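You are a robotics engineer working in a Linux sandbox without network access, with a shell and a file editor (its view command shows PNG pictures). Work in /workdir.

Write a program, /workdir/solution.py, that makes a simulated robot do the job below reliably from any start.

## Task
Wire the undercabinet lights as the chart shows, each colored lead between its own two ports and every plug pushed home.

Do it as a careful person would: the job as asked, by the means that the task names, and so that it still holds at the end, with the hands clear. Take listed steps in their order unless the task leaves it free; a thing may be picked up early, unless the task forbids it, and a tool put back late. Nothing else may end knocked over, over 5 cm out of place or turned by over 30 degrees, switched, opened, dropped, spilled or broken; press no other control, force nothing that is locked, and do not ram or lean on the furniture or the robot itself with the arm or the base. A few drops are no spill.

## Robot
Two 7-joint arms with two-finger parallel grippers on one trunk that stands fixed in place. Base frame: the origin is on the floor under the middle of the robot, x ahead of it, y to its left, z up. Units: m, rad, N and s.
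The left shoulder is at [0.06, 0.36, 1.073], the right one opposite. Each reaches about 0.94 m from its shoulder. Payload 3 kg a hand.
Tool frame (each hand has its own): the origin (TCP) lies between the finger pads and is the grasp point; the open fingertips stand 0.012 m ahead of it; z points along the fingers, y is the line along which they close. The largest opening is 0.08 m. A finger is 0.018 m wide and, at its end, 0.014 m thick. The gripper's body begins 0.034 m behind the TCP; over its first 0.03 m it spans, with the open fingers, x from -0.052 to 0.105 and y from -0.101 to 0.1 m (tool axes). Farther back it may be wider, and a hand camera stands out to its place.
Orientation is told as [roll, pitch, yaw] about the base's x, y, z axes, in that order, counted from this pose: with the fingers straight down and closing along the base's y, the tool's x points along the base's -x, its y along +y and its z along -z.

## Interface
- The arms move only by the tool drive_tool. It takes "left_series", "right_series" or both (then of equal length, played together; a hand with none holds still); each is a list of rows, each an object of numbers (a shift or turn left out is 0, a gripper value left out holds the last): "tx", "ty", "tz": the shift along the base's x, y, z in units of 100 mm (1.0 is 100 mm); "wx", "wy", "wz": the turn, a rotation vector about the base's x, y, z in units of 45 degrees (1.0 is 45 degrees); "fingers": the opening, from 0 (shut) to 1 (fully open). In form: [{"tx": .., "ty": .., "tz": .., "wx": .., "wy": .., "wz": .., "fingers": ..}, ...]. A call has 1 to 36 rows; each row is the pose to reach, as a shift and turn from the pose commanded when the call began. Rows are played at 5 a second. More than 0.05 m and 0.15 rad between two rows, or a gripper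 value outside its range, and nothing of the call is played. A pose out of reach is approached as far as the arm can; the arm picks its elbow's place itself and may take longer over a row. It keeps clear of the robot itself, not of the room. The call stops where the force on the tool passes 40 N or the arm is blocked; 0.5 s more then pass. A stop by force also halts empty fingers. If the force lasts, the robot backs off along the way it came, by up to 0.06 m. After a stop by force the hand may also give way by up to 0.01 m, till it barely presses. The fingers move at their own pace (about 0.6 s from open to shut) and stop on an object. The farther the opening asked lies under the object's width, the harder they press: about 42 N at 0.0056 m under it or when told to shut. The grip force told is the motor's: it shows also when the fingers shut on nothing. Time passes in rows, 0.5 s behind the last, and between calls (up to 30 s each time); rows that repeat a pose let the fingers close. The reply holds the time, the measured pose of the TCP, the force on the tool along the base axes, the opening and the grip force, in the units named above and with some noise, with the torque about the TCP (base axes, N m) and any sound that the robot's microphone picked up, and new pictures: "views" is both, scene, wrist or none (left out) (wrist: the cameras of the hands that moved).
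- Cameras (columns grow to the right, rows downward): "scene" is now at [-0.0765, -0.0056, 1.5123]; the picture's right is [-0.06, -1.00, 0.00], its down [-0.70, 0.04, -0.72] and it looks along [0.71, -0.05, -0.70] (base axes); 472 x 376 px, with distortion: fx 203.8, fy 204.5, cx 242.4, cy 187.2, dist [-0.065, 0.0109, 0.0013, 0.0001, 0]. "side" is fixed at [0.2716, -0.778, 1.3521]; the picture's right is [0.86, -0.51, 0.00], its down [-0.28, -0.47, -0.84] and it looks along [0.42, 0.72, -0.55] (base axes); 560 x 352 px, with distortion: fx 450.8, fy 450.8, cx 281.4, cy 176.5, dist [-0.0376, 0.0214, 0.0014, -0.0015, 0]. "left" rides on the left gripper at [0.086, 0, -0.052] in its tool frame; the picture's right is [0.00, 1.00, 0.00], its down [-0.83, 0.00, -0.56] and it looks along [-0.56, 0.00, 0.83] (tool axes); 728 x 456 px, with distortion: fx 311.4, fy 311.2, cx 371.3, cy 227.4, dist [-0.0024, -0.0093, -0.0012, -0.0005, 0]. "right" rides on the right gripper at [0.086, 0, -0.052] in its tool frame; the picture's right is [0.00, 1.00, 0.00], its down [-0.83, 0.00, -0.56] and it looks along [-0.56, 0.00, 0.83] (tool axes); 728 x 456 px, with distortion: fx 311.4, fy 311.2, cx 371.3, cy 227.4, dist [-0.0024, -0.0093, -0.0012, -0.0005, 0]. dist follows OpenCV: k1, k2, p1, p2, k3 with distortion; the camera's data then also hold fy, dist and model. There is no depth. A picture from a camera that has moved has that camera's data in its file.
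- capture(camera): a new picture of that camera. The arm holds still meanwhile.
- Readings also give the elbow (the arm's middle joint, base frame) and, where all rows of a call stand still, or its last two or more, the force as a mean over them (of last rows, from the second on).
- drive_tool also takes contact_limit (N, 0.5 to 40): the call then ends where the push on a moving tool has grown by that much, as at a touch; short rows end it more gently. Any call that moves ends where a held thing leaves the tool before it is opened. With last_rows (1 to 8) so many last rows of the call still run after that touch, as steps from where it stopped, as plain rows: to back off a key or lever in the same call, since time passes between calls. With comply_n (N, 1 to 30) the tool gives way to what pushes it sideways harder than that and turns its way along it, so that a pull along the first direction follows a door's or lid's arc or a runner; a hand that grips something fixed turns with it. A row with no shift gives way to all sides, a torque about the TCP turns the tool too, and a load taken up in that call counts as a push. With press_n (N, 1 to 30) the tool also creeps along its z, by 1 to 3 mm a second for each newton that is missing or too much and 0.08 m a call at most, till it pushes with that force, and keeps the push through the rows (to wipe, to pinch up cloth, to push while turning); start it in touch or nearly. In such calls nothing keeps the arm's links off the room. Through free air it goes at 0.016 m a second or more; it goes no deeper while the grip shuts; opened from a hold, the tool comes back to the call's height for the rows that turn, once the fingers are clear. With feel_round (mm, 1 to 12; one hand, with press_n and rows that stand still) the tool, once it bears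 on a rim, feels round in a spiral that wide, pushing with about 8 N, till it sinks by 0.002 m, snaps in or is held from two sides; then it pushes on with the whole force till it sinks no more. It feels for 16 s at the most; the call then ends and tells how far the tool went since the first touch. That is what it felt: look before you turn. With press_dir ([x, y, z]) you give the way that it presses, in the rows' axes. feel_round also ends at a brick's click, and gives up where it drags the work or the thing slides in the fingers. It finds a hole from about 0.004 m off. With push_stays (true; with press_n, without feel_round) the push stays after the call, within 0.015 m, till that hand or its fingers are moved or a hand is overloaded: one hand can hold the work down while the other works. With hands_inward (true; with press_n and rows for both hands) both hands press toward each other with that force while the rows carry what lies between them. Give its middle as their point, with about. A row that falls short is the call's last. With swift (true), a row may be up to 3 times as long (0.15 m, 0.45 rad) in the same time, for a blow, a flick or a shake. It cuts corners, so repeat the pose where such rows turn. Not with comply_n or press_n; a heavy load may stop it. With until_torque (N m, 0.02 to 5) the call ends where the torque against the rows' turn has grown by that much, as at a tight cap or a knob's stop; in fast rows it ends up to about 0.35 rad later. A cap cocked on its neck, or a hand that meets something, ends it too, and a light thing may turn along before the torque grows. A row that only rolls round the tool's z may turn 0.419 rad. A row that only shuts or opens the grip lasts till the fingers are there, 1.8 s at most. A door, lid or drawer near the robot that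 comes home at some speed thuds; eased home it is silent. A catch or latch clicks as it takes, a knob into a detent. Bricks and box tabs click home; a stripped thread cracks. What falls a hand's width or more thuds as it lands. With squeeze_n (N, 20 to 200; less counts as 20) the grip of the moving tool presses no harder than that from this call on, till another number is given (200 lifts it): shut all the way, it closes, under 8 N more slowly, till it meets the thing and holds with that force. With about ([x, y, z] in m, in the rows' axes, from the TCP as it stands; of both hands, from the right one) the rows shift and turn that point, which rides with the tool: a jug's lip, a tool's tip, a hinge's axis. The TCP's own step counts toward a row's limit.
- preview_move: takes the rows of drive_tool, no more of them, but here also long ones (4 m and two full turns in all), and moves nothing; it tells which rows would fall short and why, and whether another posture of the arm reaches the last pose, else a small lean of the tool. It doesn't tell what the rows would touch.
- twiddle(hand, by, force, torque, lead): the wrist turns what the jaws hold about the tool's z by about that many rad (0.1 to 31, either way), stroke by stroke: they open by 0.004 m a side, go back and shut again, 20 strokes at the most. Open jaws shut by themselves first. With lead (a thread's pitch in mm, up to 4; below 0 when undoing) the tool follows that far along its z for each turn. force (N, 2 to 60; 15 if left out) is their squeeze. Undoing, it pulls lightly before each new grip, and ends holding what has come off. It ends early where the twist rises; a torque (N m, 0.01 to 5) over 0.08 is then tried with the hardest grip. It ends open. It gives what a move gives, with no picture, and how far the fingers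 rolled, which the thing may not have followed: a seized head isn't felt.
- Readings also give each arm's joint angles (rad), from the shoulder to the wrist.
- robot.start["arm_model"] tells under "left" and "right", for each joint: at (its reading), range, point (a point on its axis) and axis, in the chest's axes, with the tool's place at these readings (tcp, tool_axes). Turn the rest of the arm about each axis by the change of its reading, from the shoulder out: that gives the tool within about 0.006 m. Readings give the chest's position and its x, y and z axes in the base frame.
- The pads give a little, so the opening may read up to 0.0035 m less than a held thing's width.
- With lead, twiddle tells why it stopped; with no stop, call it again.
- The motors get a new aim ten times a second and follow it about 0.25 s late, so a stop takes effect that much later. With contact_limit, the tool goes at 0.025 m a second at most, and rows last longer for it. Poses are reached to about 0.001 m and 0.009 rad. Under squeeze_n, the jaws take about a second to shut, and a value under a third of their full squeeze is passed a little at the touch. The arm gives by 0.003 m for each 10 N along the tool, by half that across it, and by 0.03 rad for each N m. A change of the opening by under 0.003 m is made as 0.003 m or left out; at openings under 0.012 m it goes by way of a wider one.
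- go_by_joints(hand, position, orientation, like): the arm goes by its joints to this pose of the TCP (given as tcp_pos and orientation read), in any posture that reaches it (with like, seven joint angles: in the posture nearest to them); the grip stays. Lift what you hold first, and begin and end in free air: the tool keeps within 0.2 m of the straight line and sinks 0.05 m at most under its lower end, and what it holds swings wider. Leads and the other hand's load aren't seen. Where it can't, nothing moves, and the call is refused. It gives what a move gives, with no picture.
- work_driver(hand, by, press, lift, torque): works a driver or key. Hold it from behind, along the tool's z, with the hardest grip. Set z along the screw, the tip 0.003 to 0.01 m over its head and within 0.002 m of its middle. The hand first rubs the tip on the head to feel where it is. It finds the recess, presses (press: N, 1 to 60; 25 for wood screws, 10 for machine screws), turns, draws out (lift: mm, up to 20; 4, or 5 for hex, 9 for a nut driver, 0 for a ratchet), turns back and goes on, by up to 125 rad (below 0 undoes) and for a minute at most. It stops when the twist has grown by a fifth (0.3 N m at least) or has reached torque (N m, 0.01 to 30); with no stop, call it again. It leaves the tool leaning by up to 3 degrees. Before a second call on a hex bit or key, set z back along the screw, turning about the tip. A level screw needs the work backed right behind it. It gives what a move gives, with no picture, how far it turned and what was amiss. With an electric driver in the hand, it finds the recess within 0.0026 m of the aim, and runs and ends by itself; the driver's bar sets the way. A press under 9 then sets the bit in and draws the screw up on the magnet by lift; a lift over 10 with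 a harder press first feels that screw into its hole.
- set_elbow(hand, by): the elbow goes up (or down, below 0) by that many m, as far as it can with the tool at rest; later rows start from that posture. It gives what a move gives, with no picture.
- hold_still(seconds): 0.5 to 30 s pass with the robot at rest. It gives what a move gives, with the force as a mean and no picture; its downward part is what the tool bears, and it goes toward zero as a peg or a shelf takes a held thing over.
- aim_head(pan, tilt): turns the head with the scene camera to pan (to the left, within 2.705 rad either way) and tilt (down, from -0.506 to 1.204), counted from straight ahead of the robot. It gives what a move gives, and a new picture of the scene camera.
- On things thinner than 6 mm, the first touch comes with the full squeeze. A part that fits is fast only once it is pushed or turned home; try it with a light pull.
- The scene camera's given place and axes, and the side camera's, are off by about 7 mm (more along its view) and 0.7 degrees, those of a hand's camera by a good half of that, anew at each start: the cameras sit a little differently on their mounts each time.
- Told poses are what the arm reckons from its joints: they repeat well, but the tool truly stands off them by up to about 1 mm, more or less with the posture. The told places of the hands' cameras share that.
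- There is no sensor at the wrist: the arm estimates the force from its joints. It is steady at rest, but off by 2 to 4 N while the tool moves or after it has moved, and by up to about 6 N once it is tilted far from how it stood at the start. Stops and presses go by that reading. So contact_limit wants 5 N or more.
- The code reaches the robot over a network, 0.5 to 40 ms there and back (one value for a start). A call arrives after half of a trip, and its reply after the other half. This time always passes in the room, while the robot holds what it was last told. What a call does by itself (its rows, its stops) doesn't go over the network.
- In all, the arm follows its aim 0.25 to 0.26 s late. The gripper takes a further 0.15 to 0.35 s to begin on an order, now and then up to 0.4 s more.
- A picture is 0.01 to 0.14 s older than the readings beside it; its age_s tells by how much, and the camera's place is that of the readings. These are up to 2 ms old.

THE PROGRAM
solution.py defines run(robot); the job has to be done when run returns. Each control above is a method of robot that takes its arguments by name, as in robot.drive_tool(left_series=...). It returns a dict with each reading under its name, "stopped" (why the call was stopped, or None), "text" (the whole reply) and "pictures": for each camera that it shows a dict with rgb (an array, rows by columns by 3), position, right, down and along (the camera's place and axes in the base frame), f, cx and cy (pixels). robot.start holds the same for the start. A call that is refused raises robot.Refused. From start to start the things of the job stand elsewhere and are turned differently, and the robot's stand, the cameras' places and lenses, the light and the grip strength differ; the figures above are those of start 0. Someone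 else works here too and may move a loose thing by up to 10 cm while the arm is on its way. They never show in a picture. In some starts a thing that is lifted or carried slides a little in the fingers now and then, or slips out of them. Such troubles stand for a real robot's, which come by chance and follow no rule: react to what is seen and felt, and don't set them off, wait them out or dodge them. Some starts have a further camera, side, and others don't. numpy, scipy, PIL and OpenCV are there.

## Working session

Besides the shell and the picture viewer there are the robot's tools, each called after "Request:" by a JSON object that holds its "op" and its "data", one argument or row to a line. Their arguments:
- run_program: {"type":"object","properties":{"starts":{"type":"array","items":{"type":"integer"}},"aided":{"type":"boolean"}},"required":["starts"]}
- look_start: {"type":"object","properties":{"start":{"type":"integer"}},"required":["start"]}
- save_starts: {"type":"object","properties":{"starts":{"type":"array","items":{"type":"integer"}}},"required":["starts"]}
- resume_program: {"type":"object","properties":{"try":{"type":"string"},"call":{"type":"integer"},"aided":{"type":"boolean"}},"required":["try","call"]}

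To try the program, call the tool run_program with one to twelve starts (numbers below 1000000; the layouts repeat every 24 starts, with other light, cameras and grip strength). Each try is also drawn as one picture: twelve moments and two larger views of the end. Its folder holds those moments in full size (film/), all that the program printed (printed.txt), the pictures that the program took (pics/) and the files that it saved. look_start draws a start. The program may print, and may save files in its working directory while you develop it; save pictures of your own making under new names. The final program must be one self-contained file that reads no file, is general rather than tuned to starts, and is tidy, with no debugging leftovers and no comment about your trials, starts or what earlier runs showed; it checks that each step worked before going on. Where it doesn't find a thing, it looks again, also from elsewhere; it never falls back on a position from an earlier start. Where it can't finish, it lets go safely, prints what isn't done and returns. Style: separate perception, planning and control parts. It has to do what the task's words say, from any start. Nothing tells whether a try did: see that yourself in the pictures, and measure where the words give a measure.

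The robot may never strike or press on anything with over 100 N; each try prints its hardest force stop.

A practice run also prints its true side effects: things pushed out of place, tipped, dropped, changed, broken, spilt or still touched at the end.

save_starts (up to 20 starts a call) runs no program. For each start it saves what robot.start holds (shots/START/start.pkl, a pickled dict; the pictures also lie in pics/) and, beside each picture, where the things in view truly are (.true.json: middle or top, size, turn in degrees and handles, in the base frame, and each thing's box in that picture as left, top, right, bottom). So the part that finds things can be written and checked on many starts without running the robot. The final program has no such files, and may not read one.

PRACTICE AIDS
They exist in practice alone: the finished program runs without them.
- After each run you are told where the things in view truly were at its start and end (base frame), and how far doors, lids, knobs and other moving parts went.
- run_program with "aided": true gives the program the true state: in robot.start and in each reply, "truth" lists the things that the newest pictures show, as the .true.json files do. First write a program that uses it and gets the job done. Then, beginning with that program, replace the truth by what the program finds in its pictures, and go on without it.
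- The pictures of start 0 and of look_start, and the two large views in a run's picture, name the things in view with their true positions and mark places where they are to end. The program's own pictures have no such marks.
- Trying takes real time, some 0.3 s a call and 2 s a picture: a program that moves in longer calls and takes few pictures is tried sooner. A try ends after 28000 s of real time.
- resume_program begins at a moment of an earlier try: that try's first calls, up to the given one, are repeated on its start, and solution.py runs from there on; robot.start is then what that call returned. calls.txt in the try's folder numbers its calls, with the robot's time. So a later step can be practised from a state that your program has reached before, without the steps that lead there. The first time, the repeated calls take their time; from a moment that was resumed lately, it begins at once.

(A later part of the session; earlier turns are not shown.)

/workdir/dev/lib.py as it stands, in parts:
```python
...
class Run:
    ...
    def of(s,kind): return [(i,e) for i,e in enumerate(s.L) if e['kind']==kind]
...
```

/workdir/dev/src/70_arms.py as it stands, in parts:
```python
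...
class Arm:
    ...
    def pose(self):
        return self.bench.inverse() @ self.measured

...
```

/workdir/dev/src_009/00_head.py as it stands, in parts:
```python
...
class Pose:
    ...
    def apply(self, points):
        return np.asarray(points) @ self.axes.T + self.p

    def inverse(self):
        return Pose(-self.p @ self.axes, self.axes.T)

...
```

View /workdir/v/a.png

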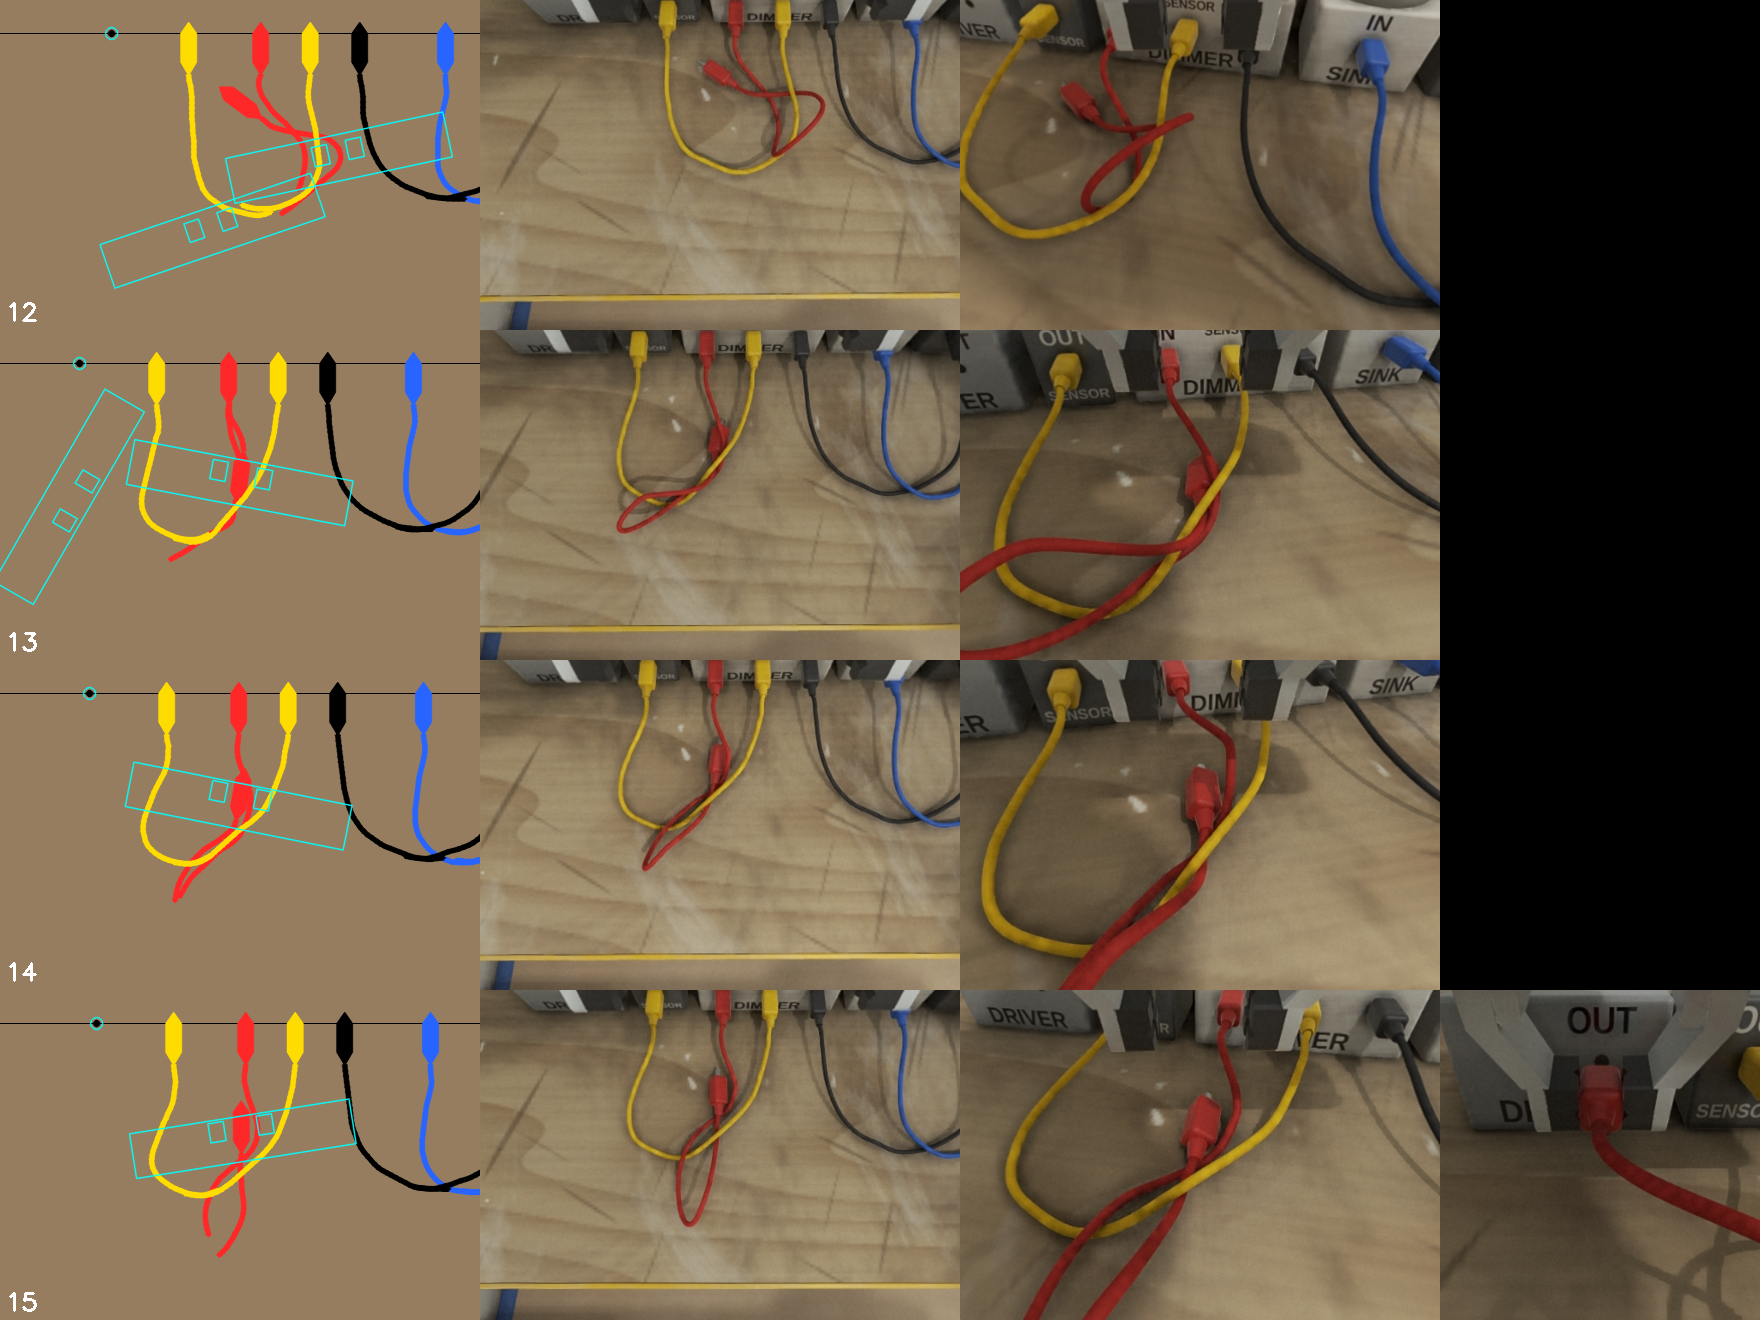

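```bash
cd /workdir/dev; cat > t30.py <<'EOF'
from lib import *
# logged detections (survey and confirm) against the truth
import glob
bad=[];n=0
for d in sorted(glob.glob('../runs/011*'))+['../runs/009_start13','../runs/009_start3','../runs/009_start5']:
    name=d.split('/')[-1];R=Run(name);B=R.bench['right']
    for k,(i,e) in enumerate(R.of('survey')):
        T=[(x['name'].split()[0],B.inverse().apply(x['centre']),x) for x in e['truth'] if 'plug' in x['name']]
        for p in map(R.plug,e['plugs']):
            if p.port is not None or p.colour=='green': continue
            c=[t for t in T if t[0]==p.colour]
            if not c: continue
            t=min(c,key=lambda t:np.linalg.norm(t[1]-p.pose.p));err=np.linalg.norm((t[1]-p.pose.p)*(1,1,1));n+=1
            if (err>0.006 or t[2]['tilt']>12 or p.hidden) and name.startswith('011'):
                print(name,k,p.colour,'hid' if p.hidden else '','err %.1f'%(err*1000),'z %.0f/%.0f'%(p.pose.p[2]*1000,t[1][2]*1000),'rise %.0f'%np.degrees(p.pose.rise),'tilt',t[2]['tilt'],'h %.0f/%.0f'%(np.degrees(p.pose.heading),t[2]['yaw']+90))
print(n,T[0][2])
EOF
python3 t30.py | cut -c1-300
```

```text
011_start10 0 red  err 1.6 z 7/7 rise 0 tilt 90 h 28/28
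011_start10 0 red  err 1.3 z 7/7 rise 0 tilt 90 h 27/28
011_start10 0 yellow  err 1.6 z 7/7 rise -0 tilt 90 h -38/-38
011_start10 0 yellow  err 1.2 z 7/7 rise -0 tilt 90 h -36/-38
011_start10 0 blue  err 1.4 z 7/7 rise 0 tilt 90 h 29/29
011_start10 0 blue  err 1.2 z 7/8 rise -0 tilt 88 h 30/31
011_start10 0 black  err 1.0 z 7/7 rise -0 tilt 90 h -22/-24
011_start10 0 black  err 1.6 z 7/7 rise -0 tilt 90 h -24/-25
011_start10 0 white  err 1.8 z 7/7 rise 0 tilt 90 h -11/-12
011_start10 0 white  err 1.7 z 7/7 rise -0 tilt 90 h -7/-7
011_start10 1 red  err 1.6 z 7/7 rise 0 tilt 90 h 28/28
011_start10 1 red  err 1.3 z 7/7 rise 0 tilt 90 h 27/28
011_start10 1 yellow  err 1.5 z 7/7 rise -0 tilt 90 h -38/-38
011_start10 1 yellow  err 1.1 z 7/7 rise -0 tilt 90 h -37/-38
011_start10 1 blue  err 1.5 z 7/7 rise 0 tilt 90 h 29/29
011_start10 1 blue  err 1.3 z 7/8 rise -0 tilt 88 h 30/31
011_start10 1 black  err 0.9 z 7/7 rise -0 tilt 90 h -22/-24
011_start10 1 black  err 1.6 z 7/7 rise -0 tilt 90 h -24/-25
011_start10 1 white  err 0.9 z 7/7 rise -0 tilt 90 h -21/-22
011_start10 2 red  err 1.6 z 7/7 rise 0 tilt 90 h 28/28
011_start10 2 red  err 1.3 z 7/7 rise 0 tilt 90 h 27/28
011_start10 2 yellow  err 1.6 z 7/7 rise -0 tilt 90 h -38/-38
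011_start10 2 yellow  err 1.1 z 7/7 rise -0 tilt 90 h -36/-38
011_start10 2 blue  err 1.2 z 7/8 rise -0 tilt 88 h 30/31
011_start10 2 blue  err 1.4 z 7/7 rise 0 tilt 90 h 29/29
011_start10 2 black  err 0.9 z 7/7 rise -0 tilt 90 h -22/-24
011_start10 2 black  err 1.7 z 7/7 rise 0 tilt 90 h -24/-25
011_start10 2 white  err 0.8 z 7/7 rise -0 tilt 90 h -21/-22
011_start10 3 red  err 1.6 z 7/7 rise 0 tilt 90 h 28/28
011_start10 3 red  err 1.3 z 7/7 rise 0 tilt 90 h 27/28
011_start10 3 yellow  err 1.6 z 7/7 rise -0 tilt 90 h -38/-38
011_start10 3 yellow  err 1.0 z 7/7 rise -0 tilt 90 h -37/-38
011_start10 3 blue  err 1.3 z 7/8 rise -0 tilt 88 h 30/31
011_start10 3 blue  err 1.4 z 7/7 rise 0 tilt 90 h 29/29
011_start10 3 black  err 0.9 z 7/7 rise 0 tilt 90 h -23/-24
011_start10 3 black  err 1.7 z 7/7 rise -0 tilt 90 h -24/-25
011_start10 3 white  err 0.8 z 7/7 rise -0 tilt 90 h -21/-22
011_start10 4 red  err 1.7 z 7/7 rise 0 tilt 90 h 28/28
011_start10 4 red  err 1.3 z 7/7 rise 0 tilt 90 h 27/28
011_start10 4 yellow  err 1.7 z 7/7 rise -0 tilt 90 h -38/-38
011_start10 4 yellow  err 1.2 z 7/7 rise -0 tilt 90 h -36/-38
011_start10 4 blue  err 1.2 z 7/8 rise -0 tilt 88 h 30/31
011_start10 4 blue  err 1.5 z 7/7 rise 0 tilt 90 h 29/29
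011_start10 4 black  err 1.0 z 7/7 rise 0 tilt 90 h -23/-24
011_start10 4 black  err 1.7 z 7/7 rise -0 tilt 90 h -24/-25
011_start10 5 red  err 1.1 z 7/7 rise 0 tilt 90 h -14/-14
011_start10 5 yellow  err 1.8 z 6/7 rise -6 tilt 90 h -32/-38
011_start10 5 yellow  err 1.9 z 7/7 rise 0 tilt 90 h -39/-38
011_start10 5 blue  err 1.8 z 7/7 rise 0 tilt 90 h 32/32
011_start10 5 blue  err 1.0 z 7/7 rise -0 tilt 88 h 59/59
011_start10 5 black  err 1.3 z 7/7 rise -0 tilt 90 h -23/-25
011_start10 5 black  err 1.6 z 7/7 rise -0 tilt 90 h -24/-25
011_start10 6 red  err 0.9 z 7/7 rise -0 tilt 90 h -13/-14
011_start10 6 yellow  err 1.4 z 7/7 rise -0 tilt 90 h -37/-38
011_start10 6 yellow  err 6.3 z 11/7 rise -4 tilt 90 h -36/-38
011_start10 6 blue  err 1.1 z 7/7 rise -0 tilt 90 h 24/23
011_start10 6 blue  err 1.0 z 7/7 rise -0 tilt 88 h 59/59
011_start10 6 black  err 0.8 z 7/7 rise -0 tilt 90 h -63/-64
011_start10 7 red  err 0.9 z 7/7 rise -0 tilt 90 h -14/-15
011_start10 7 yellow  err 2.4 z 7/7 rise 0 tilt 90 h 49/49
011_start10 7 blue  err 0.9 z 7/7 rise -0 tilt 90 h 24/23
011_start10 7 blue  err 0.8 z 7/7 rise -0 tilt 88 h 59/59
011_start10 7 black  err 1.0 z 7/7 rise -0 tilt 90 h -63/-64
011_start10 8 red  err 1.0 z 7/7 rise -0 tilt 90 h -15/-15
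011_start10 8 yellow  err 1.9 z 7/7 rise -0 tilt 90 h 50/49
011_start10 8 blue  err 1.8 z 7/7 rise 0 tilt 90 h 22/22
011_start10 8 blue  err 1.5 z 7/8 rise -0 tilt 88 h 56/56
011_start10 9 red  err 1.3 z 7/7 rise -0 tilt 90 h -17/-18
011_start10 9 yellow  err 1.6 z 7/7 rise -0 tilt 90 h 49/49
011_start10 9 blue  err 0.3 z 7/7 rise -0 tilt 89 h 86/86
011_start10 10 yellow  err 1.8 z 7/7 rise -0 tilt 90 h 53/52
011_start10 10 blue  err 2.8 z 8/11 rise -5 tilt 84 h 98/97
011_start10 11 yellow  err 1.9 z 7/7 rise -0 tilt 90 h 60/60
011_start10 11 blue  err 1.2 z 7/7 rise -0 tilt 88 h 3/3
011_start10 12 yellow  err 1.8 z 7/7 rise -0 tilt 90 h 60/60
011_start10 13 yellow  err 1.8 z 12/12 rise -23 tilt 66 h -93/-3
011_start10 14 white hid err 3.9 z 33/35 rise -0 tilt 90 h -1/0
011_start10 15 white hid err 4.0 z 34/36 rise -0 tilt 88 h -1/1
011_start10 16 white hid err 2.8 z 36/36 rise -0 tilt 88 h -1/0
011_start10 17 white hid err 3.9 z 33/35 rise -0 tilt 90 h -1/-1
011_start10 18 white hid err 2.7 z 36/36 rise -0 tilt 88 h -1/-2
011_start10 19 white hid err 6.5 z 35/36 rise 0 tilt 88 h 6/-1
011_start10 20 white hid err 5.0 z 36/36 rise 0 tilt 87 h 6/-2
011_start10 21 white  err 4.6 z 29/32 rise 1 tilt 98 h -25/-20
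011_start10 22 white  err 3.5 z 32/35 rise -2 tilt 91 h -4/-1
011_start11 0 red  err 1.0 z 7/6 rise -0 tilt 90 h -17/-17
011_start11 0 red  err 1.1 z 7/6 rise 0 tilt 90 h -17/-17
011_start11 0 yellow  err 0.9 z 7/6 rise -0 tilt 90 h -18/-17
011_start11 0 yellow  err 1.3 z 7/6 rise -0 tilt 90 h -16/-17
011_start11 0 blue  err 0.9 z 7/6 rise -0 tilt 90 h 15/15
011_start11 0 blue  err 1.2 z 7/6 rise -0 tilt 90 h 15/15
011_start11 0 black  err 1.8 z 7/6 rise -0 tilt 90 h -11/-13
011_start11 0 black  err 1.4 z 7/6 rise 0 tilt 90 h -13/-13
011_start11 0 white  err 1.3 z 7/6 rise -0 tilt 90 h -8/-8
011_start11 0 white  err 1.2 z 7/6 rise -0 tilt 90 h -8/-8
011_start11 1 red  err 1.0 z 7/6 rise -0 tilt 90 h -17/-17
011_start11 1 red  err 1.1 z 7/6 rise -0 tilt 90 h -17/-17
011_start11 1 yellow  err 0.9 z 7/6 rise -0 tilt 90 h -18/-17
011_start11 1 yellow  err 1.2 z 7/6 rise -0 tilt 90 h -17/-17
011_start11 1 blue  err 1.1 z 7/6 rise -0 tilt 90 h 16/15
011_start11 1 blue  err 0.9 z 7/6 rise -0 tilt 90 h 15/15
011_start11 1 black  err 1.8 z 7/6 rise -0 tilt 90 h -11/-13
011_start11 1 black  err 1.2 z 7/6 rise -0 tilt 90 h -13/-13
011_start11 1 white  err 1.1 z 7/6 rise -0 tilt 90 h 23/23
011_start11 2 red  err 1.1 z 7/6 rise -0 tilt 90 h -17/-17
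011_start11 2 red  err 1.1 z 7/6 rise 0 tilt 90 h -17/-17
011_start11 2 yellow  err 0.9 z 7/6 rise -0 tilt 90 h -18/-17
011_start11 2 yellow  err 1.3 z 7/6 rise -0 tilt 90 h -17/-17
011_start11 2 blue  err 1.1 z 7/6 rise 0 tilt 90 h 16/15
011_start11 2 blue  err 1.0 z 7/6 rise 0 tilt 90 h 15/15
011_start11 2 black  err 0.7 z 7/6 rise -0 tilt 90 h -3/-4
011_start11 2 white  err 1.0 z 7/6 rise -0 tilt 90 h 23/23
011_start11 3 red  err 1.4 z 7/6 rise 0 tilt 90 h 15/15
011_start11 3 yellow  err 0.9 z 7/6 rise -0 tilt 90 h -17/-17
011_start11 3 yellow  err 1.3 z 7/6 rise -0 tilt 90 h -16/-17
011_start11 3 blue  err 0.9 z 7/6 rise 0 tilt 90 h 15/15
011_start11 3 blue  err 1.3 z 7/6 rise -0 tilt 90 h 16/15
011_start11 3 black  err 0.7 z 7/6 rise -0 tilt 90 h -3/-4
011_start11 3 white  err 1.2 z 7/6 rise -0 tilt 90 h 23/23
011_start11 4 red  err 1.2 z 7/6 rise 0 tilt 90 h 15/15
011_start11 4 yellow  err 0.9 z 7/6 rise -0 tilt 90 h -17/-17
011_start11 4 yellow  err 1.2 z 7/6 rise -0 tilt 90 h -17/-17
011_start11 4 blue  err 1.2 z 7/6 rise 0 tilt 90 h 44/44
011_start11 4 black  err 0.6 z 7/6 rise -0 tilt 90 h -2/-3
011_start11 4 white  err 0.8 z 7/6 rise -0 tilt 90 h 23/23
011_start11 5 red  err 1.3 z 7/6 rise 0 tilt 90 h 15/15
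011_start11 5 yellow  err 0.9 z 7/6 rise -0 tilt 90 h -17/-17
011_start11 5 yellow  err 1.4 z 7/6 rise -0 tilt 90 h -16/-17
011_start11 5 blue  err 1.3 z 7/6 rise -0 tilt 90 h 44/44
011_start11 5 black  err 0.6 z 7/6 rise -0 tilt 90 h -2/-3
011_start11 6 red  err 1.3 z 7/6 rise 0 tilt 90 h 15/15
011_start11 6 yellow  err 2.5 z 8/6 rise -6 tilt 90 h -15/-17
011_start11 6 yellow  err 1.4 z 7/6 rise -0 tilt 90 h -16/-17
011_start11 6 blue  err 1.3 z 7/6 rise -0 tilt 90 h 44/44
011_start11 6 black  err 0.7 z 7/6 rise -0 tilt 90 h -2/-3
011_start11 7 red  err 1.3 z 7/6 rise 0 tilt 90 h 15/15
011_start11 7 yellow  err 0.9 z 7/6 rise -0 tilt 90 h -18/-17
011_start11 7 yellow  err 1.3 z 7/6 rise -0 tilt 90 h -16/-17
011_start11 7 black  err 1.2 z 7/6 rise -0 tilt 90 h -2/-3
011_start11 8 red  err 0.8 z 7/6 rise 0 tilt 90 h 16/16
011_start11 8 yellow  err 0.8 z 7/6 rise -0 tilt 90 h 45/44
011_start11 8 black  err 1.0 z 7/6 rise -0 tilt 90 h -2/-3
011_start11 9 yellow  err 1.3 z 7/6 rise -0 tilt 90 h 46/45
011_start11 9 black  err 0.9 z 7/6 rise -0 tilt 90 h -2/-3
011_start11 10 yellow  err 1.3 z 7/8 rise -0 tilt 84 h 29/29
011_start11 10 black  err 1.1 z 7/6 rise -0 tilt 90 h -2/-3
011_start11 11 black  err 1.4 z 7/6 rise -0 tilt 90 h -2/-3
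011_start11 12 black  err 1.1 z 7/6 rise -0 tilt 90 h -2/-3
011_start11 13 black  err 1.0 z 7/6 rise -0 tilt 90 h -2/-3
011_start15 0 red  err 0.5 z 7/7 rise -0 tilt 90 h -3/-3
011_start15 0 red  err 0.4 z 7/7 rise -0 tilt 90 h -3/-3
011_start15 0 yellow  err 0.8 z 7/7 rise 0 tilt 90 h -14/-14
011_start15 0 yellow  err 0.5 z 7/7 rise -0 tilt 90 h -13/-14
011_start15 0 blue  err 0.8 z 7/7 rise 0 tilt 90 h 21/21
011_start15 0 blue  err 1.0 z 7/7 rise 0 tilt 90 h 22/21
011_start15 0 black  err 0.5 z 7/7 rise -0 tilt 90 h -23/-25
011_start15 0 black  err 0.9 z 7/7 rise 0 tilt 90 h -24/-25
011_start15 0 white  err 1.5 z 7/7 rise -0 tilt 90 h 4/3
011_start15 0 white  err 1.5 z 7/7 rise -0 tilt 90 h 4/3
011_start15 1 red  err 0.4 z 7/7 rise -0 tilt 90 h -3/-3
011_start15 1 red  err 0.5 z 7/7 rise -0 tilt 90 h -3/-3
011_start15 1 yellow  err 0.6 z 7/7 rise 0 tilt 90 h -14/-14
011_start15 1 yellow  err 1.0 z 6/7 rise -5 tilt 90 h -8/-14
011_start15 1 blue  err 0.9 z 7/7 rise 0 tilt 90 h 74/75
011_start15 1 black  err 0.6 z 7/7 rise 0 tilt 90 h -16/-17
011_start15 1 black  err 0.5 z 7/7 rise -0 tilt 90 h -21/-21
011_start15 1 white  err 1.3 z 7/7 rise -0 tilt 90 h 4/3
011_start15 1 white  err 1.6 z 7/7 rise -0 tilt 90 h 5/3
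011_start15 2 red  err 0.4 z 7/7 rise -0 tilt 90 h -3/-3
011_start15 2 red  err 0.4 z 7/7 rise -0 tilt 90 h -3/-3
011_start15 2 yellow  err 0.8 z 7/7 rise 0 tilt 90 h -14/-14
011_start15 2 yellow  err 0.3 z 7/7 rise -0 tilt 90 h -12/-14
011_start15 2 blue  err 0.8 z 7/7 rise 0 tilt 90 h 74/75
011_start15 2 black  err 0.8 z 7/7 rise 0 tilt 90 h -16/-17
011_start15 2 black  err 0.5 z 7/7 rise -0 tilt 90 h -20/-21
011_start15 2 white  err 1.1 z 7/7 rise -0 tilt 90 h 4/3
011_start15 2 white  err 1.6 z 7/7 rise -0 tilt 90 h 4/3
011_start15 3 red  err 0.5 z 7/7 rise -0 tilt 90 h 4/4
011_start15 3 yellow  err 0.7 z 7/7 rise 0 tilt 90 h -14/-14
011_start15 3 yellow  err 0.5 z 7/7 rise -0 tilt 90 h -12/-14
011_start15 3 blue  err 0.7 z 7/7 rise 0 tilt 90 h 74/75
011_start15 3 black  err 0.7 z 7/7 rise -0 tilt 90 h -16/-17
011_start15 3 black  err 0.7 z 7/7 rise -0 tilt 90 h -20/-21
011_start15 3 white  err 1.2 z 7/7 rise -0 tilt 90 h 4/3
011_start15 3 white  err 1.6 z 7/7 rise -0 tilt 90 h 4/3
011_start15 4 red  err 1.0 z 7/7 rise -0 tilt 90 h 6/6
011_start15 4 yellow  err 0.8 z 7/7 rise -0 tilt 90 h 68/67
011_start15 4 blue  err 0.9 z 7/7 rise -0 tilt 90 h 74/75
011_start15 4 black  err 0.7 z 7/7 rise -0 tilt 90 h -16/-17
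011_start15 4 black  err 0.7 z 7/7 rise -0 tilt 90 h -20/-21
011_start15 4 white  err 1.1 z 7/7 rise -0 tilt 90 h 4/3
011_start15 4 white  err 1.7 z 7/7 rise -0 tilt 90 h 4/3
011_start15 5 yellow  err 1.1 z 7/7 rise 0 tilt 90 h 67/66
011_start15 5 blue  err 0.7 z 7/7 rise 0 tilt 90 h 74/75
011_start15 5 black  err 0.8 z 7/7 rise 0 tilt 90 h -17/-17
011_start15 5 black  err 0.7 z 7/7 rise -0 tilt 90 h -20/-21
011_start15 5 white  err 1.0 z 7/7 rise -0 tilt 90 h 4/3
011_start15 5 white  err 1.8 z 7/7 rise -0 tilt 90 h 4/3
011_start15 6 yellow  err 1.0 z 7/7 rise 0 tilt 90 h 67/66
011_start15 6 blue  err 1.8 z 7/9 rise -0 tilt 90 h 73/70
011_start15 6 black  err 0.2 z 7/7 rise 0 tilt 90 h -69/-70
011_start15 6 white  err 1.2 z 7/7 rise -0 tilt 90 h 4/3
011_start15 6 white  err 1.4 z 7/7 rise -0 tilt 90 h 5/3
011_start15 7 yellow  err 1.3 z 7/7 rise 0 tilt 90 h 67/66
011_start15 7 blue  err 2.0 z 7/9 rise -0 tilt 90 h 73/70
011_start15 7 black  err 0.2 z 7/7 rise 0 tilt 90 h -69/-70
011_start15 7 white  err 1.3 z 7/7 rise -0 tilt 90 h 11/11
011_start15 8 yellow  err 1.1 z 7/7 rise 0 tilt 90 h 67/66
011_start15 8 blue  err 1.9 z 7/9 rise -0 tilt 90 h 73/70
011_start15 8 black  err 0.2 z 7/7 rise 0 tilt 90 h -69/-70
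011_start15 8 white  err 1.2 z 7/7 rise 0 tilt 90 h 12/11
011_start15 9 yellow  err 1.4 z 7/7 rise 0 tilt 90 h 66/66
011_start15 9 blue  err 2.0 z 7/9 rise -0 tilt 90 h 73/70
011_start15 9 white  err 1.3 z 7/7 rise -0 tilt 90 h 11/11
011_start15 10 yellow  err 1.3 z 7/7 rise 0 tilt 90 h 67/66
011_start15 10 white  err 1.2 z 7/7 rise 0 tilt 90 h 12/11
011_start15 11 yellow  err 1.1 z 7/7 rise 0 tilt 90 h 67/66
011_start15 11 white  err 1.5 z 26/27 rise 17 tilt 116 h -6/1
011_start15 12 yellow  err 1.2 z 7/7 rise 0 tilt 90 h 67/66
011_start15 13 yellow  err 1.6 z 26/28 rise 8 tilt 108 h 8/4
011_start15 14 yellow  err 0.4 z 7/7 rise 0 tilt 90 h 53/51
011_start15 15 yellow  err 0.8 z 7/8 rise -0 tilt 85 h 32/32
011_start16 0 red  err 3.1 z 7/7 rise 0 tilt 90 h 6/6
011_start16 0 red  err 3.8 z 7/7 rise -0 tilt 90 h 7/6
011_start16 0 yellow  err 4.8 z 10/7 rise 13 tilt 90 h -39/-33
011_start16 0 yellow  err 4.4 z 7/7 rise -0 tilt 90 h -33/-33
011_start16 0 blue  err 2.7 z 7/7 rise -0 tilt 90 h 5/4
011_start16 0 blue  err 2.6 z 7/7 rise -0 tilt 90 h 5/4
011_start16 0 black  err 2.0 z 7/7 rise -0 tilt 90 h -9/-11
011_start16 0 black  err 2.0 z 7/7 rise -0 tilt 90 h -11/-11
011_start16 0 white  err 10.3 z 14/7 rise -5 tilt 90 h 26/26
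011_start16 0 white  err 1.9 z 7/7 rise -0 tilt 90 h 26/26
011_start16 1 red  err 4.1 z 7/7 rise 0 tilt 90 h -17/-17
011_start16 1 yellow  err 4.7 z 7/7 rise -7 tilt 90 h -28/-33
011_start16 1 yellow  err 4.0 z 7/7 rise -0 tilt 90 h -32/-33
011_start16 1 blue  err 2.7 z 7/7 rise -0 tilt 90 h 5/4
011_start16 1 blue  err 2.5 z 7/7 rise -0 tilt 90 h 5/4
011_start16 1 black  err 1.9 z 7/7 rise -0 tilt 90 h -9/-11
011_start16 1 black  err 2.3 z 7/7 rise -0 tilt 90 h -11/-11
011_start16 1 white  err 1.6 z 7/7 rise -0 tilt 90 h 27/26
011_start16 1 white  err 2.0 z 7/7 rise -0 tilt 90 h 26/26
011_start16 2 red  err 3.6 z 7/7 rise 0 tilt 90 h -17/-17
011_start16 2 yellow  err 4.3 z 7/7 rise 9 tilt 90 h -41/-33
011_start16 2 yellow  err 3.7 z 7/7 rise -0 tilt 90 h -32/-33
011_start16 2 blue  err 3.1 z 7/7 rise -0 tilt 90 h 26/24
011_start16 2 black  err 1.9 z 7/7 rise -0 tilt 90 h -9/-11
011_start16 2 black  err 2.3 z 7/7 rise -0 tilt 90 h -10/-11
011_start16 2 white  err 4.8 z 10/7 rise -2 tilt 90 h 26/26
011_start16 2 white  err 2.0 z 8/7 rise -7 tilt 90 h 26/26
011_start16 3 yellow  err 3.8 z 7/7 rise -0 tilt 90 h -33/-33
011_start16 3 yellow  err 4.3 z 7/7 rise -0 tilt 90 h -33/-33
011_start16 3 blue  err 2.9 z 7/7 rise 0 tilt 90 h 26/24
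011_start16 3 black  err 1.6 z 7/7 rise -0 tilt 90 h -8/-11
< truncated lines 254-327 >
...-25
011_start17 4 red  err 2.3 z 7/8 rise -0 tilt 87 h -26/-26
011_start17 4 yellow  err 2.3 z 7/7 rise 0 tilt 90 h 21/21
011_start17 4 yellow  err 2.9 z 7/7 rise -0 tilt 90 h 20/19
011_start17 4 blue  err 2.3 z 7/7 rise -0 tilt 90 h 5/4
011_start17 4 white  err 1.3 z 7/7 rise 0 tilt 90 h -11/-11
011_start17 4 white  err 2.8 z 7/7 rise 0 tilt 90 h -10/-11
011_start17 5 red  err 2.9 z 7/7 rise -0 tilt 88 h -9/-10
011_start17 5 yellow  err 2.0 z 7/7 rise -0 tilt 90 h 58/59
011_start17 5 yellow  err 2.8 z 7/7 rise -0 tilt 90 h 52/52
011_start17 5 blue  err 2.3 z 7/7 rise -0 tilt 90 h 5/4
011_start17 5 white  err 1.0 z 7/7 rise 0 tilt 90 h -10/-11
011_start17 5 white  err 2.1 z 7/7 rise 0 tilt 90 h -10/-11
011_start17 6 red  err 2.9 z 7/7 rise -0 tilt 88 h -9/-10
011_start17 6 yellow  err 2.2 z 7/7 rise -0 tilt 90 h 58/59
011_start17 6 yellow  err 2.7 z 7/7 rise -0 tilt 90 h 53/52
011_start17 6 blue  err 2.2 z 7/7 rise -0 tilt 90 h 5/4
011_start17 6 white  err 1.1 z 7/7 rise -0 tilt 90 h 4/3
011_start17 7 red  err 2.8 z 7/7 rise 0 tilt 88 h -9/-10
011_start17 7 yellow  err 2.0 z 7/7 rise -0 tilt 90 h 58/59
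011_start17 7 yellow  err 2.7 z 7/7 rise -0 tilt 90 h 52/52
011_start17 7 blue  err 2.3 z 7/7 rise -0 tilt 90 h 5/4
011_start17 7 white  err 1.1 z 7/7 rise -0 tilt 90 h 2/3
011_start17 8 red  err 2.5 z 7/7 rise -0 tilt 89 h 52/232
011_start17 8 yellow  err 3.0 z 7/7 rise -0 tilt 90 h 53/53
011_start17 8 blue  err 2.2 z 7/7 rise -0 tilt 90 h 5/4
011_start17 8 white  err 1.4 z 7/7 rise -0 tilt 90 h 3/3
011_start17 9 red  err 2.9 z 7/7 rise -0 tilt 90 h 53/234
011_start17 9 blue  err 2.3 z 7/7 rise -0 tilt 90 h 5/4
011_start17 9 white  err 0.5 z 7/7 rise -0 tilt 90 h 3/3
011_start17 10 red  err 2.7 z 7/7 rise -0 tilt 90 h 53/234
011_start17 10 blue  err 2.2 z 7/7 rise -0 tilt 90 h 5/4
011_start17 11 red  err 2.7 z 7/7 rise -0 tilt 90 h 53/234
011_start17 11 blue  err 2.2 z 15/13 rise -21 tilt 61 h -78/-77
011_start17 12 red  err 2.8 z 7/7 rise -0 tilt 90 h 53/234
011_start17 13 red  err 6.6 z 18/12 rise -2 tilt 81 h 173/-18
011_start17 14 red  err 2.8 z 7/9 rise 0 tilt 89 h -10/174
011_start17 15 red  err 3.8 z 7/10 rise -0 tilt 90 h 0/182
011_start6 0 red  err 1.3 z 7/7 rise 0 tilt 90 h 4/3
011_start6 0 red  err 1.2 z 7/7 rise 0 tilt 90 h 3/3
011_start6 0 yellow  err 1.3 z 7/7 rise 0 tilt 90 h -29/-29
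011_start6 0 yellow  err 3.8 z 9/7 rise -8 tilt 90 h -25/-29
011_start6 0 blue  err 0.8 z 7/7 rise 0 tilt 90 h 1/1
011_start6 0 blue  err 1.3 z 7/7 rise -0 tilt 90 h 1/1
011_start6 0 black  err 0.7 z 7/7 rise -0 tilt 90 h 31/32
011_start6 0 black  err 1.0 z 7/7 rise 0 tilt 90 h 31/32
011_start6 0 white  err 1.0 z 7/7 rise -0 tilt 90 h 3/1
011_start6 0 white  err 0.7 z 7/7 rise -0 tilt 90 h 3/1
011_start6 1 red  err 2.2 z 7/7 rise -0 tilt 90 h -25/-25
011_start6 1 yellow  err 1.5 z 7/7 rise -0 tilt 90 h -29/-29
011_start6 1 yellow  err 3.7 z 9/7 rise -8 tilt 90 h -24/-29
011_start6 1 blue  err 1.2 z 7/7 rise -0 tilt 90 h 1/1
011_start6 1 blue  err 0.7 z 7/7 rise 0 tilt 90 h 1/1
011_start6 1 black  err 0.6 z 7/7 rise 0 tilt 90 h 31/32
011_start6 1 black  err 1.1 z 7/7 rise 0 tilt 90 h 30/32
011_start6 1 white  err 0.9 z 7/7 rise 0 tilt 90 h 3/1
011_start6 1 white  err 0.7 z 7/7 rise -0 tilt 90 h 3/1
011_start6 2 red  err 1.8 z 7/7 rise -0 tilt 90 h -21/-22
011_start6 2 yellow  err 1.4 z 7/7 rise -0 tilt 90 h 53/52
011_start6 2 blue  err 1.2 z 7/7 rise 0 tilt 90 h 1/1
011_start6 2 blue  err 0.6 z 7/7 rise 0 tilt 90 h 1/1
011_start6 2 black  err 0.4 z 7/7 rise 0 tilt 90 h 31/32
011_start6 2 black  err 0.8 z 7/7 rise 0 tilt 90 h 29/32
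011_start6 2 white  err 1.1 z 7/7 rise -0 tilt 90 h 3/1
011_start6 2 white  err 0.6 z 7/7 rise 0 tilt 90 h 3/1
011_start6 3 red  err 1.8 z 7/7 rise -0 tilt 90 h -21/-22
011_start6 3 blue  err 1.2 z 7/7 rise -0 tilt 90 h 2/1
011_start6 3 blue  err 0.7 z 7/7 rise 0 tilt 90 h 1/1
011_start6 3 black  err 0.7 z 7/7 rise 0 tilt 90 h 31/32
011_start6 3 black  err 0.8 z 7/7 rise 0 tilt 90 h 30/32
011_start6 3 white  err 1.0 z 7/7 rise 0 tilt 90 h 3/1
011_start6 3 white  err 0.7 z 7/7 rise -0 tilt 90 h 3/1
011_start6 4 red  err 1.7 z 7/7 rise -0 tilt 90 h -22/-22
011_start6 4 blue  err 0.8 z 7/7 rise 0 tilt 90 h 1/1
011_start6 4 blue  err 1.4 z 7/7 rise -0 tilt 90 h 1/1
011_start6 4 black  err 0.6 z 7/7 rise 0 tilt 90 h 32/32
011_start6 4 black  err 0.6 z 7/7 rise -0 tilt 90 h 30/32
011_start6 4 white  err 1.1 z 7/7 rise 0 tilt 90 h 3/1
011_start6 4 white  err 0.7 z 7/7 rise -0 tilt 90 h 2/1
011_start6 5 red  err 1.7 z 7/7 rise -0 tilt 90 h -22/-22
011_start6 5 blue  err 1.4 z 7/7 rise -0 tilt 90 h 1/1
011_start6 5 blue  err 0.9 z 7/7 rise 0 tilt 90 h 1/1
011_start6 5 black  err 0.7 z 7/7 rise 0 tilt 90 h 31/32
011_start6 5 black  err 0.6 z 7/7 rise -0 tilt 90 h 31/32
011_start6 5 white  err 0.6 z 7/7 rise -0 tilt 90 h 38/37
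011_start6 6 red  err 1.8 z 7/7 rise -0 tilt 90 h -22/-22
011_start6 6 blue  err 0.7 z 7/7 rise 0 tilt 90 h 1/1
011_start6 6 blue  err 1.3 z 7/7 rise -0 tilt 90 h 1/1
011_start6 6 black  err 1.1 z 7/7 rise -0 tilt 89 h -29/-29
011_start6 6 white  err 0.5 z 7/7 rise -0 tilt 90 h 38/37
011_start6 7 red  err 1.6 z 7/7 rise -0 tilt 90 h -21/-22
011_start6 7 blue  err 0.7 z 7/7 rise 0 tilt 90 h 1/1
011_start6 7 blue  err 1.2 z 7/7 rise -0 tilt 90 h 2/1
011_start6 7 black  err 1.0 z 7/7 rise -0 tilt 89 h -29/-29
011_start6 8 red  err 1.7 z 7/7 rise -0 tilt 90 h -21/-22
011_start6 8 blue  err 1.3 z 7/7 rise 0 tilt 90 h 1/1
011_start6 8 blue  err 0.9 z 7/7 rise -0 tilt 90 h 1/1
011_start6 9 red  err 1.9 z 7/7 rise -0 tilt 90 h -22/-22
011_start6 9 blue  err 1.5 z 7/7 rise -0 tilt 90 h 15/14
011_start6 10 red  err 1.8 z 7/7 rise -0 tilt 90 h -21/-22
011_start6 10 blue  err 1.3 z 7/7 rise -0 tilt 90 h 16/14
011_start6 11 red  err 1.7 z 7/7 rise -0 tilt 90 h -21/-22
011_start6 11 blue  err 1.4 z 7/7 rise -0 tilt 90 h 15/14
011_start6 12 red  err 1.9 z 7/7 rise -0 tilt 90 h -21/-22
011_start6 13 red  err 1.8 z 7/8 rise -0 tilt 85 h -7/-7
011_start6 14 red  err 2.1 z 10/10 rise -10 tilt 78 h 57/57
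011_start7 0 red  err 1.4 z 7/7 rise -0 tilt 90 h -3/-2
011_start7 0 red  err 1.9 z 7/7 rise -0 tilt 90 h -2/-2
011_start7 0 yellow  err 3.2 z 9/7 rise -8 tilt 90 h -24/-29
011_start7 0 yellow  err 2.0 z 7/7 rise -0 tilt 90 h -27/-29
011_start7 0 blue  err 1.6 z 7/7 rise 0 tilt 90 h 22/22
011_start7 0 blue  err 1.3 z 7/7 rise -0 tilt 90 h 22/22
011_start7 0 black  err 1.2 z 7/7 rise 0 tilt 90 h 12/12
011_start7 0 black  err 1.8 z 7/7 rise -0 tilt 90 h 12/12
011_start7 0 white  err 1.3 z 7/7 rise -0 tilt 90 h -37/-37
011_start7 0 white  err 1.9 z 7/7 rise -0 tilt 90 h -34/-35
011_start7 1 red  err 1.1 z 7/7 rise 0 tilt 90 h -3/-2
011_start7 1 red  err 1.8 z 7/7 rise 0 tilt 90 h -2/-2
011_start7 1 yellow  err 3.0 z 8/7 rise -7 tilt 90 h -24/-29
011_start7 1 yellow  err 2.6 z 8/7 rise -5 tilt 90 h -23/-29
011_start7 1 blue  err 1.4 z 7/7 rise 0 tilt 90 h 22/22
011_start7 1 blue  err 1.2 z 7/7 rise 0 tilt 90 h 22/22
011_start7 1 black  err 1.2 z 7/7 rise 0 tilt 90 h 12/12
011_start7 1 black  err 1.3 z 7/7 rise -0 tilt 90 h 13/12
011_start7 1 white  err 1.2 z 7/7 rise -0 tilt 90 h -37/-37
011_start7 1 white  err 1.7 z 7/7 rise 0 tilt 90 h -35/-35
011_start7 2 red  err 1.5 z 7/7 rise 0 tilt 90 h -3/-2
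011_start7 2 red  err 1.9 z 7/7 rise 0 tilt 90 h -2/-2
011_start7 2 yellow  err 3.7 z 9/7 rise -7 tilt 90 h -24/-29
011_start7 2 yellow  err 2.1 z 7/7 rise -0 tilt 90 h -28/-29
011_start7 2 blue  err 1.4 z 7/7 rise 0 tilt 90 h -1/-2
011_start7 2 black  err 1.8 z 7/7 rise -0 tilt 90 h 12/12
011_start7 2 black  err 1.9 z 7/7 rise 0 tilt 90 h 13/12
011_start7 2 white  err 1.3 z 7/7 rise -0 tilt 90 h -37/-37
011_start7 2 white  err 1.7 z 7/7 rise 0 tilt 90 h -35/-35
011_start7 3 red  err 2.1 z 7/7 rise 0 tilt 90 h 27/27
011_start7 3 yellow  err 2.8 z 8/7 rise -7 tilt 90 h -24/-29
011_start7 3 yellow  err 2.3 z 8/7 rise -6 tilt 90 h -23/-29
011_start7 3 blue  err 1.6 z 7/7 rise 0 tilt 90 h -1/-2
011_start7 3 black  err 1.8 z 7/7 rise -0 tilt 90 h 12/12
011_start7 3 black  err 2.1 z 7/7 rise 0 tilt 90 h 13/12
011_start7 3 white  err 1.3 z 7/7 rise -0 tilt 90 h -37/-37
011_start7 3 white  err 2.1 z 7/7 rise 0 tilt 90 h -35/-35
011_start7 4 red  err 1.5 z 7/7 rise 0 tilt 90 h 28/28
011_start7 4 yellow  err 1.3 z 7/7 rise -0 tilt 90 h 54/54
011_start7 4 blue  err 1.4 z 7/7 rise 0 tilt 90 h -1/-2
011_start7 4 black  err 1.8 z 7/7 rise 0 tilt 90 h 13/12
011_start7 4 black  err 1.9 z 7/7 rise -0 tilt 90 h 13/12
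011_start7 4 white  err 1.3 z 7/7 rise -0 tilt 90 h -37/-37
011_start7 4 white  err 1.8 z 7/7 rise 0 tilt 90 h -35/-35
011_start7 5 yellow  err 1.7 z 7/7 rise -0 tilt 90 h 54/54
011_start7 5 blue  err 1.6 z 7/7 rise 0 tilt 90 h -1/-2
011_start7 5 black  err 1.9 z 7/7 rise -0 tilt 90 h 12/12
011_start7 5 black  err 1.9 z 7/7 rise 0 tilt 90 h 13/12
011_start7 5 white  err 1.3 z 7/7 rise -0 tilt 90 h -37/-37
011_start7 5 white  err 1.8 z 7/7 rise 0 tilt 90 h -35/-35
011_start7 6 yellow  err 1.5 z 7/7 rise -0 tilt 90 h 54/54
011_start7 6 blue  err 1.5 z 7/7 rise 0 tilt 90 h -2/-2
011_start7 6 black  err 1.5 z 7/7 rise -0 tilt 90 h 13/12
011_start7 6 black  err 2.2 z 7/7 rise -0 tilt 90 h 13/12
011_start7 6 white  err 1.2 z 7/7 rise -0 tilt 90 h -37/-37
011_start7 6 white  err 1.5 z 7/7 rise 0 tilt 90 h -35/-35
011_start7 7 yellow  err 1.5 z 7/7 rise -0 tilt 90 h 54/54
011_start7 7 blue  err 1.5 z 7/7 rise 0 tilt 90 h -1/-2
011_start7 7 black  err 2.2 z 7/7 rise 0 tilt 90 h 13/12
011_start7 7 black  err 1.8 z 7/7 rise 0 tilt 90 h 13/12
011_start7 7 white  err 2.0 z 7/7 rise -0 tilt 90 h 39/38
011_start7 8 yellow  err 1.6 z 7/7 rise -0 tilt 90 h -12/-13
011_start7 8 blue  err 1.6 z 7/7 rise 0 tilt 90 h -1/-2
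011_start7 8 black  err 2.6 z 7/7 rise -0 tilt 90 h 13/12
011_start7 8 black  err 1.9 z 7/7 rise 0 tilt 90 h 13/12
011_start7 8 white  err 2.5 z 7/7 rise -0 tilt 90 h 39/38
011_start7 9 yellow  err 2.0 z 7/7 rise -0 tilt 90 h -12/-13
011_start7 9 blue  err 1.7 z 7/7 rise 0 tilt 90 h -1/-2
011_start7 9 black  err 2.0 z 7/7 rise -0 tilt 90 h 14/12
011_start7 9 black  err 3.4 z 7/7 rise 0 tilt 90 h 13/12
011_start7 9 white  err 1.4 z 7/7 rise 0 tilt 90 h 77/77
011_start7 10 yellow  err 1.9 z 7/7 rise -0 tilt 90 h -12/-13
011_start7 10 blue  err 1.6 z 7/7 rise 0 tilt 90 h -1/-2
011_start7 10 black  err 1.8 z 7/7 rise 0 tilt 90 h 13/12
011_start7 10 black  err 1.7 z 7/7 rise 0 tilt 90 h 12/12
011_start7 11 yellow  err 1.6 z 7/7 rise -0 tilt 90 h -13/-13
011_start7 11 blue  err 1.6 z 7/7 rise -0 tilt 90 h -1/-2
011_start7 11 black  err 0.6 z 7/7 rise -0 tilt 90 h 22/21
011_start7 11 black  err 0.7 z 7/7 rise 0 tilt 90 h 26/26
011_start7 12 yellow  err 1.9 z 7/7 rise -0 tilt 90 h -12/-13
011_start7 12 blue  err 1.4 z 7/7 rise -0 tilt 90 h -2/-3
011_start7 12 black  err 1.7 z 7/7 rise 0 tilt 90 h 12/9
011_start7 13 yellow  err 1.8 z 7/7 rise -0 tilt 90 h -13/-13
011_start7 13 black  err 1.8 z 7/7 rise 0 tilt 90 h -6/-7
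011_start7 14 yellow  err 1.6 z 7/9 rise -0 tilt 88 h 9/8
011_start7 14 black  err 1.9 z 7/7 rise -0 tilt 90 h -6/-7
011_start7 15 black  err 1.8 z 7/7 rise -0 tilt 90 h -7/-7
011_start7 16 black  err 2.4 z 10/12 rise -26 tilt 60 h 69/65
011_start8 0 red  err 1.7 z 7/7 rise -0 tilt 90 h 31/31
011_start8 0 red  err 1.4 z 7/7 rise 0 tilt 90 h 32/32
011_start8 0 yellow  err 2.1 z 7/7 rise -9 tilt 90 h -12/-15
011_start8 0 yellow  err 2.6 z 6/7 rise -6 tilt 90 h -12/-15
011_start8 0 blue  err 0.9 z 7/7 rise 0 tilt 90 h -6/-7
011_start8 0 blue  err 0.6 z 7/7 rise -0 tilt 90 h -2/-3
011_start8 0 black  err 0.7 z 7/8 rise 0 tilt 88 h 15/15
011_start8 0 black  err 1.3 z 7/7 rise 0 tilt 90 h 17/17
011_start8 0 white  err 2.1 z 7/7 rise -0 tilt 90 h -22/-22
011_start8 0 white  err 1.7 z 7/7 rise -0 tilt 90 h -19/-19
011_start8 1 red  err 1.5 z 7/7 rise -0 tilt 90 h 31/31
011_start8 1 red  err 1.7 z 7/7 rise 0 tilt 90 h 32/32
011_start8 1 yellow  err 2.0 z 7/7 rise -0 tilt 90 h -15/-15
011_start8 1 yellow  err 3.1 z 5/7 rise -6 tilt 90 h -12/-15
011_start8 1 blue  err 0.9 z 7/7 rise -0 tilt 90 h -2/-3
011_start8 1 blue  err 1.0 z 7/7 rise 0 tilt 90 h -6/-7
011_start8 1 black  err 1.9 z 7/7 rise -0 tilt 90 h 26/26
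011_start8 1 black  err 1.9 z 7/8 rise -0 tilt 87 h 35/36
011_start8 1 white  err 3.2 z 7/7 rise -0 tilt 90 h -5/-6
011_start8 2 red  err 0.9 z 7/7 rise -0 tilt 90 h 32/31
011_start8 2 red  err 1.5 z 7/7 rise 0 tilt 90 h 31/32
011_start8 2 yellow  err 1.8 z 7/7 rise 0 tilt 90 h 35/33
011_start8 2 blue  err 1.0 z 7/7 rise -0 tilt 90 h -2/-3
011_start8 2 blue  err 1.0 z 7/7 rise 0 tilt 90 h -6/-7
011_start8 2 black  err 1.9 z 7/7 rise -0 tilt 90 h 26/26
011_start8 2 black  err 2.1 z 7/8 rise -0 tilt 87 h 36/36
011_start8 2 white  err 2.9 z 7/7 rise -0 tilt 90 h -6/-6
011_start8 3 red  err 1.4 z 7/7 rise -0 tilt 90 h 32/31
011_start8 3 red  err 1.9 z 7/7 rise 0 tilt 90 h 32/32
011_start8 3 yellow  err 2.5 z 7/7 rise 0 tilt 90 h 34/33
011_start8 3 blue  err 1.2 z 7/7 rise -0 tilt 90 h -2/-3
011_start8 3 blue  err 1.3 z 7/7 rise 0 tilt 90 h -6/-7
011_start8 3 black  err 2.5 z 8/9 rise -12 tilt 80 h 25/26
011_start8 3 black  err 2.5 z 7/7 rise -0 tilt 90 h 39/39
011_start8 4 red  err 1.3 z 7/7 rise -0 tilt 90 h 27/26
011_start8 4 yellow  err 2.5 z 7/7 rise 0 tilt 90 h 33/32
011_start8 4 blue  err 0.8 z 7/7 rise -0 tilt 90 h 3/2
011_start8 4 blue  err 0.9 z 7/7 rise -0 tilt 90 h -2/-3
011_start8 4 black  err 2.1 z 8/9 rise -13 tilt 80 h 25/26
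011_start8 4 black  err 2.1 z 7/7 rise -0 tilt 90 h 39/39
011_start8 5 red  err 1.0 z 7/7 rise -0 tilt 90 h 27/26
011_start8 5 yellow  err 2.2 z 7/7 rise 0 tilt 90 h 33/32
011_start8 5 blue  err 1.1 z 7/7 rise 0 tilt 90 h 3/2
011_start8 5 blue  err 1.2 z 7/7 rise -0 tilt 90 h -2/-3
011_start8 5 black  err 2.8 z 12/13 rise -4 tilt 74 h -49/-59
011_start8 6 red  err 1.0 z 7/7 rise -0 tilt 90 h 27/26
011_start8 6 yellow  err 2.4 z 7/7 rise 0 tilt 90 h 32/32
011_start8 6 blue  err 2.2 z 7/7 rise 0 tilt 90 h 69/69
011_start8 6 black  err 3.3 z 15/13 rise -8 tilt 74 h -46/-59
011_start8 7 red  err 1.3 z 7/7 rise -0 tilt 90 h 27/26
011_start8 7 yellow  err 2.5 z 7/7 rise 0 tilt 90 h 33/32
011_start8 7 black hid err 7.9 z 20/13 rise -0 tilt 74 h -49/-59
011_start8 8 yellow  err 1.4 z 7/7 rise 0 tilt 90 h 27/26
011_start8 8 black  err 3.2 z 12/13 rise -3 tilt 74 h -49/-59
011_start8 9 yellow  err 1.4 z 7/7 rise -0 tilt 90 h 27/26
011_start8 9 black  err 6.6 z 7/13 rise 0 tilt 74 h 131/-59
011_start8 10 yellow  err 1.6 z 7/7 rise 0 tilt 90 h 28/26
011_start8 10 black  err 1.8 z 13/13 rise -20 tilt 74 h -44/-59
011_start8 11 yellow  err 1.3 z 9/9 rise -7 tilt 83 h -125/-36
011_start8 11 black hid err 11.1 z 22/13 rise -0 tilt 74 h -53/-59
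011_start8 12 black hid err 9.6 z 22/13 rise -0 tilt 74 h -49/-59
011_start8 13 black  err 0.8 z 7/7 rise -0 tilt 90 h -47/-47
011_start8 14 black  err 0.6 z 7/8 rise -0 tilt 88 h 2/1
819 {'name': 'yellow plug', 'centre': [0.786, 0.305, 0.775], 'size': [0.014, 0.014, 0.048], 'yaw': -90.0, 'tilt': 90, 'foot_top_z': [0.768, 0.782]}
```

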